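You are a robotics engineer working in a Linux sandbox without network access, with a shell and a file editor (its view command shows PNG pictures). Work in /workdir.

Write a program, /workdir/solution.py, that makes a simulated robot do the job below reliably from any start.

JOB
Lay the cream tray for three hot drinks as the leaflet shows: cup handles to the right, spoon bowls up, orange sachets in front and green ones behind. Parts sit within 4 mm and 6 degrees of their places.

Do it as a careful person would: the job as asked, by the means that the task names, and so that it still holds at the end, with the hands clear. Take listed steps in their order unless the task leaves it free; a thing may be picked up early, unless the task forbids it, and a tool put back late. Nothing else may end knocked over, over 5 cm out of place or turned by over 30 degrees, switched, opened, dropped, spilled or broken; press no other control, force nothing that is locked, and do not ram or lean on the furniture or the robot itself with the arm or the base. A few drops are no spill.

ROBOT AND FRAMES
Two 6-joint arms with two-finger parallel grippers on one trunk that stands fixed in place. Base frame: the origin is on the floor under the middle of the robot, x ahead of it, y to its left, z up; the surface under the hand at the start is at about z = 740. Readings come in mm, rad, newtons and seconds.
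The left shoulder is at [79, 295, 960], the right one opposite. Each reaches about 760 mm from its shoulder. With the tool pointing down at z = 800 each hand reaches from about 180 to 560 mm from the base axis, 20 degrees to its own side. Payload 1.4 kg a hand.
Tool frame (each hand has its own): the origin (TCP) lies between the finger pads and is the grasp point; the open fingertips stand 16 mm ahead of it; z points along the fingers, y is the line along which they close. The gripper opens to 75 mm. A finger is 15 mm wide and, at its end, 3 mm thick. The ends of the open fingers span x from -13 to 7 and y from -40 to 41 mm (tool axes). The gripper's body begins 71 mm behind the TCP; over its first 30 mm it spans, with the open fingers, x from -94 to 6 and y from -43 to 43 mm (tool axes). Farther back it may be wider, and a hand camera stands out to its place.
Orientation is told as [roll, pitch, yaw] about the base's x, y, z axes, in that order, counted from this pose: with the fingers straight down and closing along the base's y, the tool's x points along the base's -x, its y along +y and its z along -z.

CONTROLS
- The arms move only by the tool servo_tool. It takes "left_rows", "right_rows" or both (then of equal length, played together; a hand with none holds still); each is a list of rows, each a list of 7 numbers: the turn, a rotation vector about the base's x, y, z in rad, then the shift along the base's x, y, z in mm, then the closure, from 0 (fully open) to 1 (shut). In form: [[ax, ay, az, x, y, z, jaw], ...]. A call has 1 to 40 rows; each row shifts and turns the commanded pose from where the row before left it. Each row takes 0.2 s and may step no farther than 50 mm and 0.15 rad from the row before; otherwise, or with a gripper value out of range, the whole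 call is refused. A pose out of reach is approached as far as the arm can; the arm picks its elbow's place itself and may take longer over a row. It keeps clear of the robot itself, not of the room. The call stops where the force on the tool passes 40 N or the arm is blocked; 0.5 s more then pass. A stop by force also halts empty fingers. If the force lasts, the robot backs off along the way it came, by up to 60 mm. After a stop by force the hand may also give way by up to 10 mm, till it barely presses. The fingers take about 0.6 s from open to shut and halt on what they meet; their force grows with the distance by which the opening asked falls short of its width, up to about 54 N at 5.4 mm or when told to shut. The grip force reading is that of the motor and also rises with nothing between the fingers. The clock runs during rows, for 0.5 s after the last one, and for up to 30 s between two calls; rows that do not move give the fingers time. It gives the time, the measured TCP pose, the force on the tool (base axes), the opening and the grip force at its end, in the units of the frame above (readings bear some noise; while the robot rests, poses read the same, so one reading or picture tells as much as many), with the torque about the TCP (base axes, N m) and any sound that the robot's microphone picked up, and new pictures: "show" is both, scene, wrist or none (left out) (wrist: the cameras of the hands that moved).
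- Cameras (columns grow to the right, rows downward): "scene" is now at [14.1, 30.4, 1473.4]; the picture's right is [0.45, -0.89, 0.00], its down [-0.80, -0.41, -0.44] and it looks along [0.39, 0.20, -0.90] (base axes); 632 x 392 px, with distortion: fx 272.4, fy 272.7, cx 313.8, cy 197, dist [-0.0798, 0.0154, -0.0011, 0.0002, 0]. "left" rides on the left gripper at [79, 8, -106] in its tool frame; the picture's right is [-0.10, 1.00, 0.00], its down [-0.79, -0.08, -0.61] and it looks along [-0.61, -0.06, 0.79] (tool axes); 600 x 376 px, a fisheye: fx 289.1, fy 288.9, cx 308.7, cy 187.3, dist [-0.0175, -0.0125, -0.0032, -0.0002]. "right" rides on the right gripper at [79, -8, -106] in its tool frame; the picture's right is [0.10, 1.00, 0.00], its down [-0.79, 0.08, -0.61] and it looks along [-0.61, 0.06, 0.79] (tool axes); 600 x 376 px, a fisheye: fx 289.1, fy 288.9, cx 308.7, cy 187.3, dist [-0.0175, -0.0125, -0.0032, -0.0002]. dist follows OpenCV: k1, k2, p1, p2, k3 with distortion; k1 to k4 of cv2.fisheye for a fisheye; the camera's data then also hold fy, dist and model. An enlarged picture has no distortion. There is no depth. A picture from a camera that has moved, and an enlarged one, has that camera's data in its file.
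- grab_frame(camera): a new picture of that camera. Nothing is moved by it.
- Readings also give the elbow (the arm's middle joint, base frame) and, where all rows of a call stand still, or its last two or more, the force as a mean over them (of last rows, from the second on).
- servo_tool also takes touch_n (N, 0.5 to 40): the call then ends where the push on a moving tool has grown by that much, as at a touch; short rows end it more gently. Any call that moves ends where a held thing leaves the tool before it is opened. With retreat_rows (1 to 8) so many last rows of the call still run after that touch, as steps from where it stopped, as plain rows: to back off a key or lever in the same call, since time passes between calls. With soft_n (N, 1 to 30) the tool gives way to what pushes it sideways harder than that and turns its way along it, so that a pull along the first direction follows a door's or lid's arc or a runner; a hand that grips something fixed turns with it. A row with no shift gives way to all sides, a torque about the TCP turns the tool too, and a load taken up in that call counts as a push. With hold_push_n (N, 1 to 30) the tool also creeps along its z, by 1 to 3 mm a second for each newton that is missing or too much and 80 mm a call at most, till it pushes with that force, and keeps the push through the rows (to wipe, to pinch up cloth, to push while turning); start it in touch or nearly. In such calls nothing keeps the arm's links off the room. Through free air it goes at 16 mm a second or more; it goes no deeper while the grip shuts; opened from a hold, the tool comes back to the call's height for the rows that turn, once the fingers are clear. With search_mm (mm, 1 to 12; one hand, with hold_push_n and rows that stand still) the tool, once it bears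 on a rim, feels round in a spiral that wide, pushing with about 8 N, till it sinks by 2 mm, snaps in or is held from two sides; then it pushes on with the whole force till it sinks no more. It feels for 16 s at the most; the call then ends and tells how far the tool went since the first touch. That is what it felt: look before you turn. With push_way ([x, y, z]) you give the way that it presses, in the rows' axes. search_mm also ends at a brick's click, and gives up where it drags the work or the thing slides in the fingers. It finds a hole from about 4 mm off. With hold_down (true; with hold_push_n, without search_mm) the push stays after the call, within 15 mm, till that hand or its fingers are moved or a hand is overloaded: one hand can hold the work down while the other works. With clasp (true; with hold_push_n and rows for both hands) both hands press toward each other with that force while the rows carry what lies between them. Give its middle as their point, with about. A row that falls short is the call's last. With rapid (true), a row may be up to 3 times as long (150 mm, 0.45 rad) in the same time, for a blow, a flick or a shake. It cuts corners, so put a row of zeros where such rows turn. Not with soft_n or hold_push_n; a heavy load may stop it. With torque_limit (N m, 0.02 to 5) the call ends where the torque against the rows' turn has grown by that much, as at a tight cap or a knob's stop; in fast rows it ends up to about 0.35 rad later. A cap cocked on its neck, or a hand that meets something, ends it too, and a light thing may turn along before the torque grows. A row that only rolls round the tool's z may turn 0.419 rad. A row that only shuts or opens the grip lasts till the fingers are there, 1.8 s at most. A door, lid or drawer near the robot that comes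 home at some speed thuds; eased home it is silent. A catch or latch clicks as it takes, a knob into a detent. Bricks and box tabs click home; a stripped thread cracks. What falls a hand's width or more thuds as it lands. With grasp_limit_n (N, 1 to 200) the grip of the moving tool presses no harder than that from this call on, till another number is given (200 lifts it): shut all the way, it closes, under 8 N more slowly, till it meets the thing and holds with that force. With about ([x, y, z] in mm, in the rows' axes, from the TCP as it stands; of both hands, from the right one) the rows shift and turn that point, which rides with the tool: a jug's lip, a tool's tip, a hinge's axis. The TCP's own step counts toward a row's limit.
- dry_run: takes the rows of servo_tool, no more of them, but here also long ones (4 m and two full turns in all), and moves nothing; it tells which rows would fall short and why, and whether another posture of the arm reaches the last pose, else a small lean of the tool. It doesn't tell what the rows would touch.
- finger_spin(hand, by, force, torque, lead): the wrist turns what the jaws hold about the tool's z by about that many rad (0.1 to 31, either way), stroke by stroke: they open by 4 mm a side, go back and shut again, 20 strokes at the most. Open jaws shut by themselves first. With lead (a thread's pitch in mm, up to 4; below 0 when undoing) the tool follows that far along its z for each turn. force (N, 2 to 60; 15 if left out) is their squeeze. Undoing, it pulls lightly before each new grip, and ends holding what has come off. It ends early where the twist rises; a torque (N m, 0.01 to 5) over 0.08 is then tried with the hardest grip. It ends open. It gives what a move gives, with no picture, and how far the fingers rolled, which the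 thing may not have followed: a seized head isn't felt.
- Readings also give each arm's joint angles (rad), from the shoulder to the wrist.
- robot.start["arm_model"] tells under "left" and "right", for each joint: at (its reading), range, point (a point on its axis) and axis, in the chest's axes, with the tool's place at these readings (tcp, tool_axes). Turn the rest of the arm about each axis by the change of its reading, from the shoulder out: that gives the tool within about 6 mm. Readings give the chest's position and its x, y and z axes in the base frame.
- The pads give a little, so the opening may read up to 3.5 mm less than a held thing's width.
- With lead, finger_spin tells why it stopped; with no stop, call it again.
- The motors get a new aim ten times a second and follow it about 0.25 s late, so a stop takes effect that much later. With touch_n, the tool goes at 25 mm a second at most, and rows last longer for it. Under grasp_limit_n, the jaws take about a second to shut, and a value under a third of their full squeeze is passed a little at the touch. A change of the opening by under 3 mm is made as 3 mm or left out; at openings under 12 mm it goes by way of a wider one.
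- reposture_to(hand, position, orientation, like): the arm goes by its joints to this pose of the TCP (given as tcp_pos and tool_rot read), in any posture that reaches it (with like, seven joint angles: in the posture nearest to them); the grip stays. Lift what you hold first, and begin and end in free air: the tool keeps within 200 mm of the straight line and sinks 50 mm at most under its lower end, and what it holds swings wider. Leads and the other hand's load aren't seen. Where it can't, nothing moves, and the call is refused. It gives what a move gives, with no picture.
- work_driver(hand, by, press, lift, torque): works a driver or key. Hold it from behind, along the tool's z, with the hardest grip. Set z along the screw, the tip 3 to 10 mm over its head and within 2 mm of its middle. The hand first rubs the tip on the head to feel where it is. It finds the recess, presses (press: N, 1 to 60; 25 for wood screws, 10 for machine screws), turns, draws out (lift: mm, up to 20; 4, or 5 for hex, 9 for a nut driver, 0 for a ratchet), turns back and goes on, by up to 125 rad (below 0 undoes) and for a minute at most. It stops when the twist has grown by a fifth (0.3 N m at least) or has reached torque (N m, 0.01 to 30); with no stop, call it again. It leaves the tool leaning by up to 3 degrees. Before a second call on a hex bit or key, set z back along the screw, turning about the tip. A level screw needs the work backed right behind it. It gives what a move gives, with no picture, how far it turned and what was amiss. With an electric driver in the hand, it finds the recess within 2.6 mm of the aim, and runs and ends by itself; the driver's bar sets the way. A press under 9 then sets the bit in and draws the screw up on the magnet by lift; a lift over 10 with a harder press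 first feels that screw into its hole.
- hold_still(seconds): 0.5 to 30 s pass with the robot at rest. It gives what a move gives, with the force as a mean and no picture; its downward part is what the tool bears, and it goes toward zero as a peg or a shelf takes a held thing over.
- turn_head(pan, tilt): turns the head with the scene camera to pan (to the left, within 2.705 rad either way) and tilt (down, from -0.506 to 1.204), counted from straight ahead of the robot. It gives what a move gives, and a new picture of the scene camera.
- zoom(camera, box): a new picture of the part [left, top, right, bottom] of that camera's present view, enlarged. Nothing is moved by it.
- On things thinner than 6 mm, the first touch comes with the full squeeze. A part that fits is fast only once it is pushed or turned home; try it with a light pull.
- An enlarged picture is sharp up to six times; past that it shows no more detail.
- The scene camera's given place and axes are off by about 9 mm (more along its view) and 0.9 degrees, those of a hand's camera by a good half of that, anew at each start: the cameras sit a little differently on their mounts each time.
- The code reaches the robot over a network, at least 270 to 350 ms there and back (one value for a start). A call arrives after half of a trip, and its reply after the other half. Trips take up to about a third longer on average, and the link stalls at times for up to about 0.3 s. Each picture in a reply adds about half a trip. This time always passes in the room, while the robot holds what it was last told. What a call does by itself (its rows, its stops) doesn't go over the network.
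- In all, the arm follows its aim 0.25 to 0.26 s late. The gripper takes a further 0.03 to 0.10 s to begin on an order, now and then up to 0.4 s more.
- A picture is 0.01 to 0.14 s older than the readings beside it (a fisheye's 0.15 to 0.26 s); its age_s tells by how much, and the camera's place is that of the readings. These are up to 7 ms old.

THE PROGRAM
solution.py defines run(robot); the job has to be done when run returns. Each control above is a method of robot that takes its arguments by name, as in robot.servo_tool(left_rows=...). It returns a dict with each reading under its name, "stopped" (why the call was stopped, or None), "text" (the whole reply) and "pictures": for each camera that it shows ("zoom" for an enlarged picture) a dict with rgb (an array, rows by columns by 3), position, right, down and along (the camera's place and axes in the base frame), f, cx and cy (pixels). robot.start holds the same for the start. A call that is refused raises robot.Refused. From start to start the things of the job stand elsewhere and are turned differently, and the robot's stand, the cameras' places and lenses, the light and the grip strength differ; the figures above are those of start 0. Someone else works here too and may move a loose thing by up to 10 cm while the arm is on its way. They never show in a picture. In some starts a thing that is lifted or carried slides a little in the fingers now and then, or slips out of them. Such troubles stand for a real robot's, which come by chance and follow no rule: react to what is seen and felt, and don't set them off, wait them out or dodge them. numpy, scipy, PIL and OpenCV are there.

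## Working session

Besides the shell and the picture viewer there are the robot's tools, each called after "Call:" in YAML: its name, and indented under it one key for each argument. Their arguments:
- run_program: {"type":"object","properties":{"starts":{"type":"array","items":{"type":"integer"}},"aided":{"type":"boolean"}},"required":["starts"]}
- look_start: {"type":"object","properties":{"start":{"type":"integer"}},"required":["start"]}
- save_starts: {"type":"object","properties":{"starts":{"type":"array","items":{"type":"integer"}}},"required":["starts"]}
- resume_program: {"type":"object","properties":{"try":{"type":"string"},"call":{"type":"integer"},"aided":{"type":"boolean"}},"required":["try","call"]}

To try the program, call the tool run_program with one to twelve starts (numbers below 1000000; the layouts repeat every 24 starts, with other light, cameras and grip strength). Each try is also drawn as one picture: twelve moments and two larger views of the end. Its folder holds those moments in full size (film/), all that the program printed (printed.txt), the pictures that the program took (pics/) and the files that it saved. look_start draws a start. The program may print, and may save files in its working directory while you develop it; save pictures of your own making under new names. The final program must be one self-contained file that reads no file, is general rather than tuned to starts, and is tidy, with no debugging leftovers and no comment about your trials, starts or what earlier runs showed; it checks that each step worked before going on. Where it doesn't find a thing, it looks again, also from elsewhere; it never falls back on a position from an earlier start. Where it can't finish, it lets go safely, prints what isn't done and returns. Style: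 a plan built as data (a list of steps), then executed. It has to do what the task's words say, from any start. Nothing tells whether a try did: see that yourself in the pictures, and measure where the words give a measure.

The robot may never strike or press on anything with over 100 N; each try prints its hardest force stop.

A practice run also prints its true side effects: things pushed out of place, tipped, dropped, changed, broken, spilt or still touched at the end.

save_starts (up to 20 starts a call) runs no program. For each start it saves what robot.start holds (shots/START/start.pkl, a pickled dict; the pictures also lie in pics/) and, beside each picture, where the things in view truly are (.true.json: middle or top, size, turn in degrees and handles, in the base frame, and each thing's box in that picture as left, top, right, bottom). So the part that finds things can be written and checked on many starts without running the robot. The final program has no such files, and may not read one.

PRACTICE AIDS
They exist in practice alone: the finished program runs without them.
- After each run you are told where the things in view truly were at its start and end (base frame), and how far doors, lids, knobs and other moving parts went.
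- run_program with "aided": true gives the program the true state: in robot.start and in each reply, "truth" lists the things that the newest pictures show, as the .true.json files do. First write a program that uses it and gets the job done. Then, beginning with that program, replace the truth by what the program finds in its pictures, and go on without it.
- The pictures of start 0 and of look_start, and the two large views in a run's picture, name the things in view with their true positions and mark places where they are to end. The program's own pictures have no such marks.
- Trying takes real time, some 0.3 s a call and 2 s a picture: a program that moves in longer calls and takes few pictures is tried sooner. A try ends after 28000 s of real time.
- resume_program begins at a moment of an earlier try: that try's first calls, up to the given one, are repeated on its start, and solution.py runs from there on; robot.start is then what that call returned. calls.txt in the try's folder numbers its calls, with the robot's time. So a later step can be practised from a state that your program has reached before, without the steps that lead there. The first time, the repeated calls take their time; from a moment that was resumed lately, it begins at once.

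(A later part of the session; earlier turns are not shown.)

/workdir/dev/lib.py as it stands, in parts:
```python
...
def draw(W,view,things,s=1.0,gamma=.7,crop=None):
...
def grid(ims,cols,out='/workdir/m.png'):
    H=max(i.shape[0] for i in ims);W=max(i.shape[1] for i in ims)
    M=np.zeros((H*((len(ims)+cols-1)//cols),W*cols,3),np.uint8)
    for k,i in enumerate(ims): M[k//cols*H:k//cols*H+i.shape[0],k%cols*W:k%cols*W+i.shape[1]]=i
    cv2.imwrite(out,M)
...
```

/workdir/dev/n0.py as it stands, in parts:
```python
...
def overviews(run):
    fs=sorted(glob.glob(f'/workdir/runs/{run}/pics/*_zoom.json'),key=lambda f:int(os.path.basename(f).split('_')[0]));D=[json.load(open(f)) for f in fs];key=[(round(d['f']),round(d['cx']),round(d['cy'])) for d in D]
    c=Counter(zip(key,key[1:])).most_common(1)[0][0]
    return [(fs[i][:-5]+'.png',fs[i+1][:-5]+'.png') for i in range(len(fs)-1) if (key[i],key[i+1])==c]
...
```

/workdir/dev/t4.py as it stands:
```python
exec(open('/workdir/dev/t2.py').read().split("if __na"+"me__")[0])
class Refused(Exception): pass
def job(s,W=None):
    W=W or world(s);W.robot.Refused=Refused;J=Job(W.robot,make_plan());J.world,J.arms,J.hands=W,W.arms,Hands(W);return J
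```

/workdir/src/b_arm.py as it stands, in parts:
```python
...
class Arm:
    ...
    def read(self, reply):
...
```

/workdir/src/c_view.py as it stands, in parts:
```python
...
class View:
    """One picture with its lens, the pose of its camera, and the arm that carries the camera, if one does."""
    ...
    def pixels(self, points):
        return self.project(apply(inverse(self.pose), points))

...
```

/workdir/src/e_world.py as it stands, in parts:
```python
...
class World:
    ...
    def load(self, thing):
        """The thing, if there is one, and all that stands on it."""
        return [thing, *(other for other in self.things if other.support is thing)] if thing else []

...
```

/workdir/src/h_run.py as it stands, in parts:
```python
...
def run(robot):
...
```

Call:
run_program:
  starts: [127,133,136,139]
  aided: true

```text
start 127: the program ran to its end; ended at 811 s after 339 calls; force stops 0; side effects: none; picture: runs/037_start127/film.png
truly, at the start (base frame, mm): cream guest tray middle [416.0, 301.0, 768.0], turned -91.0 degrees; red saucer middle [379.0, 788.0, 755.0], turned -156.0 degrees; red cup middle [359.0, 37.0, 775.0], turned 59.0 degrees; green saucer middle [484.0, 590.0, 759.0], turned -91.0 degrees; green cup middle [259.0, -86.0, 775.0], turned -16.0 degrees; blue saucer middle [264.0, 587.0, 759.0], turned -91.0 degrees; blue cup middle [260.0, 32.0, 775.0], turned 9.0 degrees; small mesh holder middle [550.0, 744.0, 785.0], turned -39.0 degrees; little spoon middle [435.0, -131.0, 814.0], turned -91.0 degrees; little spoon middle [477.0, -132.0, 814.0], turned -91.0 degrees; little spoon middle [519.0, -132.0, 814.0], turned -91.0 degrees; green sachet middle [491.0, -47.0, 794.0], turned -91.0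 degrees; green sachet middle [464.0, 23.0, 794.0], turned -91.0 degrees; purple sachet middle [518.0, 23.0, 794.0], turned -91.0 degrees; purple sachet middle [464.0, -47.0, 794.0], turned -91.0 degrees; orange sachet middle [518.0, -47.0, 794.0], turned -91.0 degrees
truly, at the end (base frame, mm): cream guest tray middle [416.0, 301.0, 768.0], turned -91.0 degrees; red saucer middle [379.0, 788.0, 755.0], turned -156.0 degrees; red cup middle [359.0, 37.0, 775.0], turned 59.0 degrees; green saucer middle [484.0, 590.0, 759.0], turned -91.0 degrees; green cup middle [259.0, -86.0, 775.0], turned -16.0 degrees; blue saucer middle [264.0, 587.0, 759.0], turned -91.0 degrees; blue cup middle [260.0, 32.0, 775.0], turned 9.0 degrees; small mesh holder middle [550.0, 744.0, 785.0], turned -39.0 degrees; little spoon middle [435.0, -131.0, 814.0], turned -91.0 degrees; little spoon middle [477.0, -132.0, 814.0], turned -91.0 degrees; little spoon middle [519.0, -132.0, 814.0], turned -91.0 degrees; green sachet middle [545.0, 46.0, 776.0], turned -92.0 degrees; green sachet middle [515.0, 286.0, 795.0], turned -91.0 degrees; purple sachet middle [517.0, 24.0, 794.0], turned -91.0 degrees; purple sachet middle [488.0, 286.0, 795.0], turned -91.0 degrees; orange sachet middle [516.0, -46.0, 794.0], turned -91.0 degrees
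Not done: green sachet on the tray
Not done: purple sachet on the tray
Not done: orange sachet on the tray
Not done: holder on the tray
Not done: spoon on the holder
Not done: spoon on the holder
Not done: spoon on the holder
gsac 0.4/0.6; psac 0.2/0.6; osac 0.7/0.7; <the yellow jar has been moved>; <FOUND yellow jar True>; <the green sachet slipped from the left hand>; <FOUND green sachet False>; <there is no way to bring the green sachet to its place>; <there is no way to bring the green sachet to its place> calls 339 clock 809.8

start 133: the program ran to its end; ended at 676 s after 315 calls; force stops 0; side effects: none; picture: runs/037_start133/film.png
truly, at the start (base frame, mm): cream guest tray middle [470.0, 120.0, 768.0], turned -90.0 degrees; red saucer middle [410.0, 515.0, 759.0], turned -90.0 degrees; red cup middle [416.0, -145.0, 775.0], turned 60.0 degrees; green saucer middle [715.0, 418.0, 750.0], turned 171.0 degrees; green cup middle [316.0, -268.0, 775.0], turned -15.0 degrees; blue saucer middle [315.0, 405.0, 759.0], turned -90.0 degrees; blue cup middle [317.0, -150.0, 775.0], turned 10.0 degrees; small mesh holder middle [533.0, 592.0, 783.0], turned 5.0 degrees; little spoon middle [493.0, -312.0, 814.0], turned -90.0 degrees; little spoon middle [535.0, -312.0, 814.0], turned -90.0 degrees; little spoon middle [577.0, -312.0, 814.0], turned -90.0 degrees; green sachet middle [548.0, -227.0, 794.0], turned -90.0 degrees; green sachet middle [521.0, -157.0, 794.0], turned -90.0 degrees; purple sachet middle [575.0, -157.0, 794.0], turned -90.0 degrees; purple sachet middle [521.0, -227.0, 794.0], turned -90.0 degrees; orange sachet middle [575.0, -227.0, 794.0], turned -90.0 degrees
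truly, at the end (base frame, mm): cream guest tray middle [470.0, 120.0, 768.0], turned -90.0 degrees; red saucer middle [410.0, 515.0, 759.0], turned -90.0 degrees; red cup middle [416.0, -145.0, 775.0], turned 60.0 degrees; green saucer middle [715.0, 418.0, 750.0], turned 171.0 degrees; green cup middle [316.0, -268.0, 775.0], turned -15.0 degrees; blue saucer middle [315.0, 405.0, 759.0], turned -90.0 degrees; blue cup middle [317.0, -150.0, 775.0], turned 10.0 degrees; small mesh holder middle [533.0, 592.0, 783.0], turned 5.0 degrees; little spoon middle [493.0, -313.0, 814.0], turned -92.0 degrees; little spoon middle [535.0, -315.0, 814.0], turned -92.0 degrees; little spoon middle [577.0, -316.0, 814.0], turned -92.0 degrees; green sachet middle [541.0, -254.0, 794.0], turned -99.0 degrees; green sachet middle [568.0, 106.0, 795.0], turned -90.0 degrees; purple sachet middle [578.0, -193.0, 794.0], turned -99.0 degrees; purple sachet middle [539.0, 104.0, 795.0], turned -90.0 degrees; orange sachet middle [629.0, -127.0, 773.0], turned -29.0 degrees
Not done: orange sachet on the tray
Not done: green sachet on the tray
Not done: purple sachet on the tray
Not done: orange sachet on the tray
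Not done: holder on the tray
Not done: spoon on the holder
Not done: spoon on the holder
Not done: spoon on the holder
gsac 0.2/0.6; psac 1.7/1.8; <the orange sachet slipped from the right hand>; <MOVED purple sachet >; <FOUND purple sachet True>; <FOUND orange sachet True>; <the right hand did not get the orange sachet>; <MOVED orange sachet >; <FOUND orange sachet True>; <FOUND orange sachet True>; <there is no way to bring the orange sachet to its place>; <there is no way to bring the orange sachet to its place> calls 315 clock 675.1

start 136: the program ran to its end; ended at 1414 s after 646 calls; force stops 0; side effects: none; picture: runs/037_start136/film.png
truly, at the start (base frame, mm): cream guest tray middle [418.0, 208.0, 768.0], turned -90.0 degrees; red saucer middle [364.0, 655.0, 759.0], turned 178.0 degrees; red cup middle [365.0, -57.0, 775.0], turned 60.0 degrees; green saucer middle [469.0, 487.0, 759.0], turned 88.0 degrees; green cup middle [266.0, -181.0, 775.0], turned -15.0 degrees; blue saucer middle [282.0, 497.0, 759.0], turned 109.0 degrees; blue cup middle [266.0, -62.0, 775.0], turned 10.0 degrees; small mesh holder middle [583.0, 608.0, 781.0], turned 97.0 degrees; little spoon middle [443.0, -224.0, 814.0], turned -90.0 degrees; little spoon middle [485.0, -224.0, 814.0], turned -90.0 degrees; little spoon middle [527.0, -224.0, 814.0], turned -90.0 degrees; green sachet middle [497.0, -139.0, 794.0], turned -90.0 degrees; green sachet middle [470.0, -69.0, 794.0], turned -90.0 degrees; purple sachet middle [524.0, -69.0, 794.0], turned -90.0 degrees; purple sachet middle [470.0, -139.0, 794.0], turned -90.0 degrees; orange sachet middle [524.0, -139.0, 794.0], turned -90.0 degrees
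truly, at the end (base frame, mm): cream guest tray middle [418.0, 208.0, 768.0], turned -90.0 degrees; red saucer middle [364.0, 655.0, 759.0], turned 178.0 degrees; red cup middle [365.0, -57.0, 775.0], turned 60.0 degrees; green saucer middle [469.0, 487.0, 759.0], turned 88.0 degrees; green cup middle [266.0, -181.0, 775.0], turned -15.0 degrees; blue saucer middle [282.0, 497.0, 759.0], turned 109.0 degrees; blue cup middle [266.0, -62.0, 775.0], turned 10.0 degrees; small mesh holder middle [583.0, 608.0, 781.0], turned 97.0 degrees; little spoon middle [443.0, -224.0, 814.0], turned -90.0 degrees; little spoon middle [485.0, -224.0, 814.0], turned -90.0 degrees; little spoon middle [527.0, -224.0, 814.0], turned -90.0 degrees; green sachet middle [603.0, 73.0, 749.0], turned -82.0 degrees; green sachet middle [517.0, 194.0, 795.0], turned -90.0 degrees; purple sachet middle [521.0, -68.0, 794.0], turned -91.0 degrees; purple sachet middle [490.0, 194.0, 795.0], turned -90.0 degrees; orange sachet middle [519.0, -137.0, 794.0], turned -91.0 degrees
Not done: green sachet on the tray
Not done: purple sachet on the tray
Not done: orange sachet on the tray
Not done: holder on the tray
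Not done: spoon on the holder
Not done: spoon on the holder
Not done: spoon on the holder
gsac 0.1/0.3; psac 0.2/0.5; osac 0.4/0.8; <the green sachet slipped from the left hand>; <FOUND green sachet True>; <the left hand did not get the green sachet>; <FOUND green sachet True>; <the left hand did not get the green sachet>; <FOUND green sachet True>; <the left hand did not get the green sachet>; <FOUND green sachet True>; <the left hand did not get the green sachet>; <FOUND green sachet True>; <the left hand did not get the green sachet>; <FOUND green sachet True>; <the left hand did not get the green sachet>; <FOUND green sachet True>; <the left hand did not get the green sachet>; <FOUND green sachet True>; <the left hand did not get the green sachet>; <FOUND green sachet True> calls 646 clock 1403.7

start 139: the program ran to its end; ended at 915 s after 417 calls; force stops 0; side effects: none; picture: runs/037_start139/film.png
truly, at the start (base frame, mm): cream guest tray middle [469.0, 240.0, 768.0], turned -89.0 degrees; red saucer middle [480.0, 780.0, 750.0], turned -91.0 degrees; red cup middle [417.0, -25.0, 775.0], turned 61.0 degrees; green saucer middle [502.0, 512.0, 759.0], turned 92.0 degrees; green cup middle [319.0, -149.0, 775.0], turned -14.0 degrees; blue saucer middle [311.0, 524.0, 759.0], turned -89.0 degrees; blue cup middle [318.0, -31.0, 775.0], turned 11.0 degrees; small mesh holder middle [700.0, 599.0, 776.0], turned -66.0 degrees; little spoon middle [496.0, -191.0, 814.0], turned -89.0 degrees; little spoon middle [538.0, -191.0, 814.0], turned -89.0 degrees; little spoon middle [580.0, -191.0, 814.0], turned -89.0 degrees; green sachet middle [550.0, -106.0, 794.0], turned -89.0 degrees; green sachet middle [522.0, -36.0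, 794.0], turned -89.0 degrees; purple sachet middle [576.0, -36.0, 794.0], turned -89.0 degrees; purple sachet middle [523.0, -106.0, 794.0], turned -89.0 degrees; orange sachet middle [577.0, -106.0, 794.0], turned -89.0 degrees
truly, at the end (base frame, mm): cream guest tray middle [468.0, 240.0, 768.0], turned -89.0 degrees; red saucer middle [480.0, 780.0, 750.0], turned -91.0 degrees; red cup middle [430.0, -13.0, 774.0], turned 78.0 degrees; green saucer middle [502.0, 512.0, 759.0], turned 92.0 degrees; green cup middle [319.0, -149.0, 775.0], turned -14.0 degrees; blue saucer middle [311.0, 524.0, 759.0], turned -89.0 degrees; blue cup middle [318.0, -31.0, 775.0], turned 11.0 degrees; small mesh holder middle [700.0, 599.0, 776.0], turned -66.0 degrees; little spoon middle [496.0, -191.0, 814.0], turned -89.0 degrees; little spoon middle [538.0, -191.0, 814.0], turned -89.0 degrees; little spoon middle [580.0, -191.0, 814.0], turned -89.0 degrees; green sachet middle [488.0, -27.0, 783.0], turned -108.0 degrees; green sachet middle [565.0, 227.0, 795.0], turned -89.0 degrees; purple sachet middle [570.0, -33.0, 794.0], turned -91.0 degrees; purple sachet middle [538.0, 228.0, 795.0], turned -89.0 degrees; orange sachet middle [570.0, -103.0, 794.0], turned -90.0 degrees
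Not done: green sachet on the tray
Not done: purple sachet on the tray
Not done: orange sachet on the tray
Not done: holder on the tray
Not done: spoon on the holder
Not done: spoon on the holder
Not done: spoon on the holder
gsac 3.1/3.9; psac 2.5/2.8; osac 3.2/3.8; osac 1.2/1.2; <the green sachet slipped from the right hand>; <FOUND green sachet False>; <the green sachet is not where it should be>; <MOVED red cup >; <FOUND red cup True>; <FOUND green sachet True>; <there is no way to bring the green sachet to its place>; <MOVED green sachet >; <FOUND green sachet True>; <there is no way to bring the green sachet to its place>; <MOVED green sachet >; <FOUND green sachet True> calls 417 clock 902.7
```

```bash
cd /workdir; for s in 127 133 136 139; do echo == $s; grep -n -A45 "INJECTED\|has been moved" runs/037_start$s/log.txt | grep -v "^[0-9]*-L[0-9]\|  lower\|doubts\|  at \|approach" | cut -c1-170 | head -24; ls runs/037_start$s/pics | tail -4 | head -2; done
```

```text
== 127
98-measure L038 green sachet 0.96/51 mine 79.6 -347.3 44.5 -0.4 0.8 TRUE 82.1 -346.6 45.0 0.0 0.0
100-sighting yellow jar [ 312.0 -184.4  746.0] 0.0 0.97
101-FOUND yellow jar True [ 313.0 -178.3  739.3] 10.18 [ 313.1 -178.4  739.1]
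102-===== green sachet 2 call 243 clock 462.2 cpu 55
103-route green sachet 8.8 left True False
110-  width 5.7
112-  put cost 0.79 [0.8 inf inf]
113:INJECTED DROP sachet 7
114-TROUBLE Trouble('the green sachet slipped from the left hand') call 267 carry_out:2629 put:2308 travel:2105 swing:359 follow:353 play_rows:331 check_grip:317
116-  sought at green sachet [480.0  26.4 752.6] 0.0
117-sighting green sachet [402.0  -3.9 757.0] 90.0 0.0
118-sighting green sachet [538.6 -85.0 757.0] 90.0 0.01
119-sighting green sachet [ 528.9 -114.9  757.0] 90.0 0.0
120-sighting green sachet [562.5  26.0 757.0] 90.0 0.0
121-sighting green sachet [502.6  71.0 757.0] 90.0 0.0
122-FOUND green sachet False [    0.0     0.0 -3000.0] 0.0 [529.5  59.1 861.1]
123-sighting green sachet [509.3  73.0 757.0] 90.0 1.0
124-===== green sachet 3 call 288 clock 595.0 cpu 115
127-measure L045 green sachet 0.52/50 mine 113.6 -278.1 9.7 -88.1 95.6 TRUE 133.4 -252.7 27.0 -1.0 32.0
128-sighting green sachet [509.3  73.0 757.0] 90.0 0.0
129-sighting green sachet [ 449.0 -116.0  757.0] 90.0 0.0
130-sighting green sachet [ 490.9 -113.1  757.0] 90.0 0.0
131-sighting green sachet [ 429.0 -100.0  757.0] 90.0 0.0
132-sighting green sachet [570.3 -47.2 757.0] 90.0 0.0
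387_zoom.json
387_zoom.png
== 133
82:INJECTED DROP sachet 6
83-TROUBLE Trouble('the orange sachet slipped from the right hand') call 192 carry_out:2629 put:2308 travel:2105 swing:359 follow:353 play_rows:331 check_grip:317
85-MOVED purple sachet 0.31
86-  sought at purple sachet [ 524.3 -165.0  752.7] 0.0
87-  sought at purple sachet [ 573.9 -165.4  752.6] 0.93
88-  sought at purple sachet [ 576.7 -235.3  752.7] 0.0
89-FOUND purple sachet True [ 573.9 -165.4  752.6] 4.8 [ 577.1 -165.6  752.8]
91-  sought at orange sachet [ 524.2 -163.5  752.7] 0.33
92-sighting orange sachet [ 575.4 -161.7  757.0] 90.0 0.51
93-sighting orange sachet [692.0 -75.3 757.0] 90.0 0.47
94-sighting orange sachet [ 413.8 -191.4  757.0] 90.0 0.32
95-sighting orange sachet [ 590.9 -127.9  757.0] 90.0 0.41
96-FOUND orange sachet True [ 573.8 -162.2  756.8] 84.44 [ 576.8 -145.4  866.4]
97-===== orange sachet 2 call 213 clock 401.6 cpu 65
100-measure L035 orange sachet 0.28/160 mine 132.6 -247.0 11.8 39.1 84.4 TRUE 122.0 -225.0 24.0 0.0 91.0
101-route orange sachet 41.9 right True True
109-  pressed [-2.3 -2.7  4.7 -4.7  0.4 -0.6] [-1.2  2.8  8.6]
110-  width 5.8
111-TROUBLE Trouble('the right hand did not get the orange sachet') call 243 carry_out:2628 pick:2234 take:2216
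113-MOVED orange sachet 0.37
114-  sought at orange sachet [ 518.3 -163.8  752.3] 0.31
115-  sought at orange sachet [ 519.7 -235.4  752.4] 0.02
116-  sought at orange sachet [ 544.4 -165.6  752.3] 0.42
117-  sought at orange sachet [ 573.4 -235.6  752.3] 0.03
361_zoom.json
361_zoom.png
== 136
111:INJECTED DROP sachet 11
112-TROUBLE Trouble('the green sachet slipped from the left hand') call 277 carry_out:2629 put:2308 travel:2105 swing:359 follow:353 play_rows:331 check_grip:317
114-sighting green sachet [562.0  71.7 757.0] 90.0 0.86
115-FOUND green sachet True [557.6  71.3 755.0] 82.25 [568.6  71.4 846.1]
116-===== green sachet 2 call 290 clock 559.1 cpu 68
119-measure L046 green sachet 0.89/237 mine 184.1 -138.4 2.2 7.2 80.4 TRUE 185.0 -138.0 1.0 8.0 79.0
120-route green sachet 17.2 left False True
127-  pressed [-1.1 -0.6  6.0 -0.0  0.4 -1.3] [-0.4 -0.6  0.1]
128-  width 54.0
129-TROUBLE Trouble('the left hand did not get the green sachet') call 317 carry_out:2628 pick:2234 take:2216
131-sighting green sachet [562.6  73.1 757.0] 90.0 0.94
132-FOUND green sachet True [557.7  72.9 754.9] 82.22 [565.2  72.8 744.2]
133-===== green sachet 3 call 336 clock 668.7 cpu 85
136-measure L052 green sachet 0.84/240 mine 184.1 -137.4 3.0 7.7 80.0 TRUE 185.0 -137.0 1.0 8.0 79.0
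137-route green sachet 20.3 left False True
144-  pressed [-0.6  0.0  5.1 -0.1  0.8 -1.5] [-0.5 -0.4  1.0]
145-  width 54.0
146-TROUBLE Trouble('the left hand did not get the green sachet') call 364 carry_out:2628 pick:2234 take:2216
148-sighting green sachet [562.5  73.8 757.0] 90.0 0.93
149-FOUND green sachet True [557.8  73.8 754.6] 82.3 [565.1  73.5 744.6]
150-===== green sachet 4 call 383 clock 777.2 cpu 101
153-measure L058 green sachet 0.87/240 mine 183.9 -137.0 2.7 7.5 80.3 TRUE 185.0 -137.0 1.0 8.0 79.0
154-route green sachet 23.3 left False True
706_zoom.json
706_zoom.png
== 139
122:INJECTED DROP sachet 9
124-TROUBLE Trouble('the green sachet slipped from the right hand') call 309 carry_out:2629 put:2311 line_up:2288 step:367 follow:353 play_rows:331 check_grip:317
126-  sought at green sachet [494.5 -27.2 752.2] 0.0
127-  sought at green sachet [494.6 -99.5 752.2] 0.0
128-  sought at green sachet [522.4 -26.6 752.2] 0.0
129-  sought at green sachet [522.3 -97.6 752.2] 0.0
130-sighting green sachet [398.2 -32.1 757.0] 90.0 0.32
131-sighting green sachet [399.4 -45.7 757.0] 90.0 0.48
132-sighting green sachet [478.6  13.0 757.0] 90.0 0.34
133-FOUND green sachet False [    0.0     0.0 -3000.0] 0.0 [497.2 -26.1 817.8]
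134-sighting green sachet [385.0  -8.0 757.0] 90.0 0.9
135-===== green sachet 2 call 331 clock 679.0 cpu 119
138-measure L050 green sachet 0.20/103 mine -28.0 -250.5 8.9 -3.6 88.3 TRUE 2.3 -270.1 48.0 2.0 76.0
139-route green sachet 54.9 right True True
148-MOVED red cup 0.18
149-sighting red cup [ 613.7 -111.3  746.0] 0.0 0.03
150-sighting red cup [413.7 -31.3 744.0] 15.0 0.47
151-sighting red cup [ 597.7 -111.3  744.0] 15.0 0.02
152-sighting red cup [309.7 -39.3 744.0] 15.0 0.38
153-sighting red cup [249.7 160.7 744.0] 15.0 0.0
154-sighting red cup [388.1 -23.3 776.5] 80.0 0.87
155-FOUND red cup True [387.6 -19.2 774.3] 79.93 [395.7 -33.3 748.9]
157-sighting green sachet [407.2   8.8 757.0] 90.0 0.64
158-sighting green sachet [446.7 -64.7 757.0] 90.0 0.56
469_zoom.json
469_zoom.png
```

```bash
cd /workdir; cat > dev/n3.py <<'EOF'
exec(open('/workdir/dev/n0.py').read().split("if __na"+"me__")[0])
ims=[]
for a in sys.argv[1:]:
    run,*p=a.split(':');O=overviews(run);p=np.array(eval(p[0]),float);W=load(f'{run}/end.pkl',int(run.split('start')[1])%24)
    k=int(a.split(':')[2]) if a.count(':')>1 else -1
    v=max([View(pic(f),W.scene.pose) for f in O[k]],key=lambda v:(lambda q:min(q[0],q[1],v.width-q[0],v.height-q[1]))(v.pixels(p)))
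    ims.append(draw(W,v,[t for t in W.things if t.fallen],3.4,crop=(p,240)))
grid(ims,3)
EOF
python3 dev/n3.py 037_start127:545,46,776 037_start133:629,-127,773 037_start136:603,73,749 037_start139:488,-27,783
```

```text
(no output)
```

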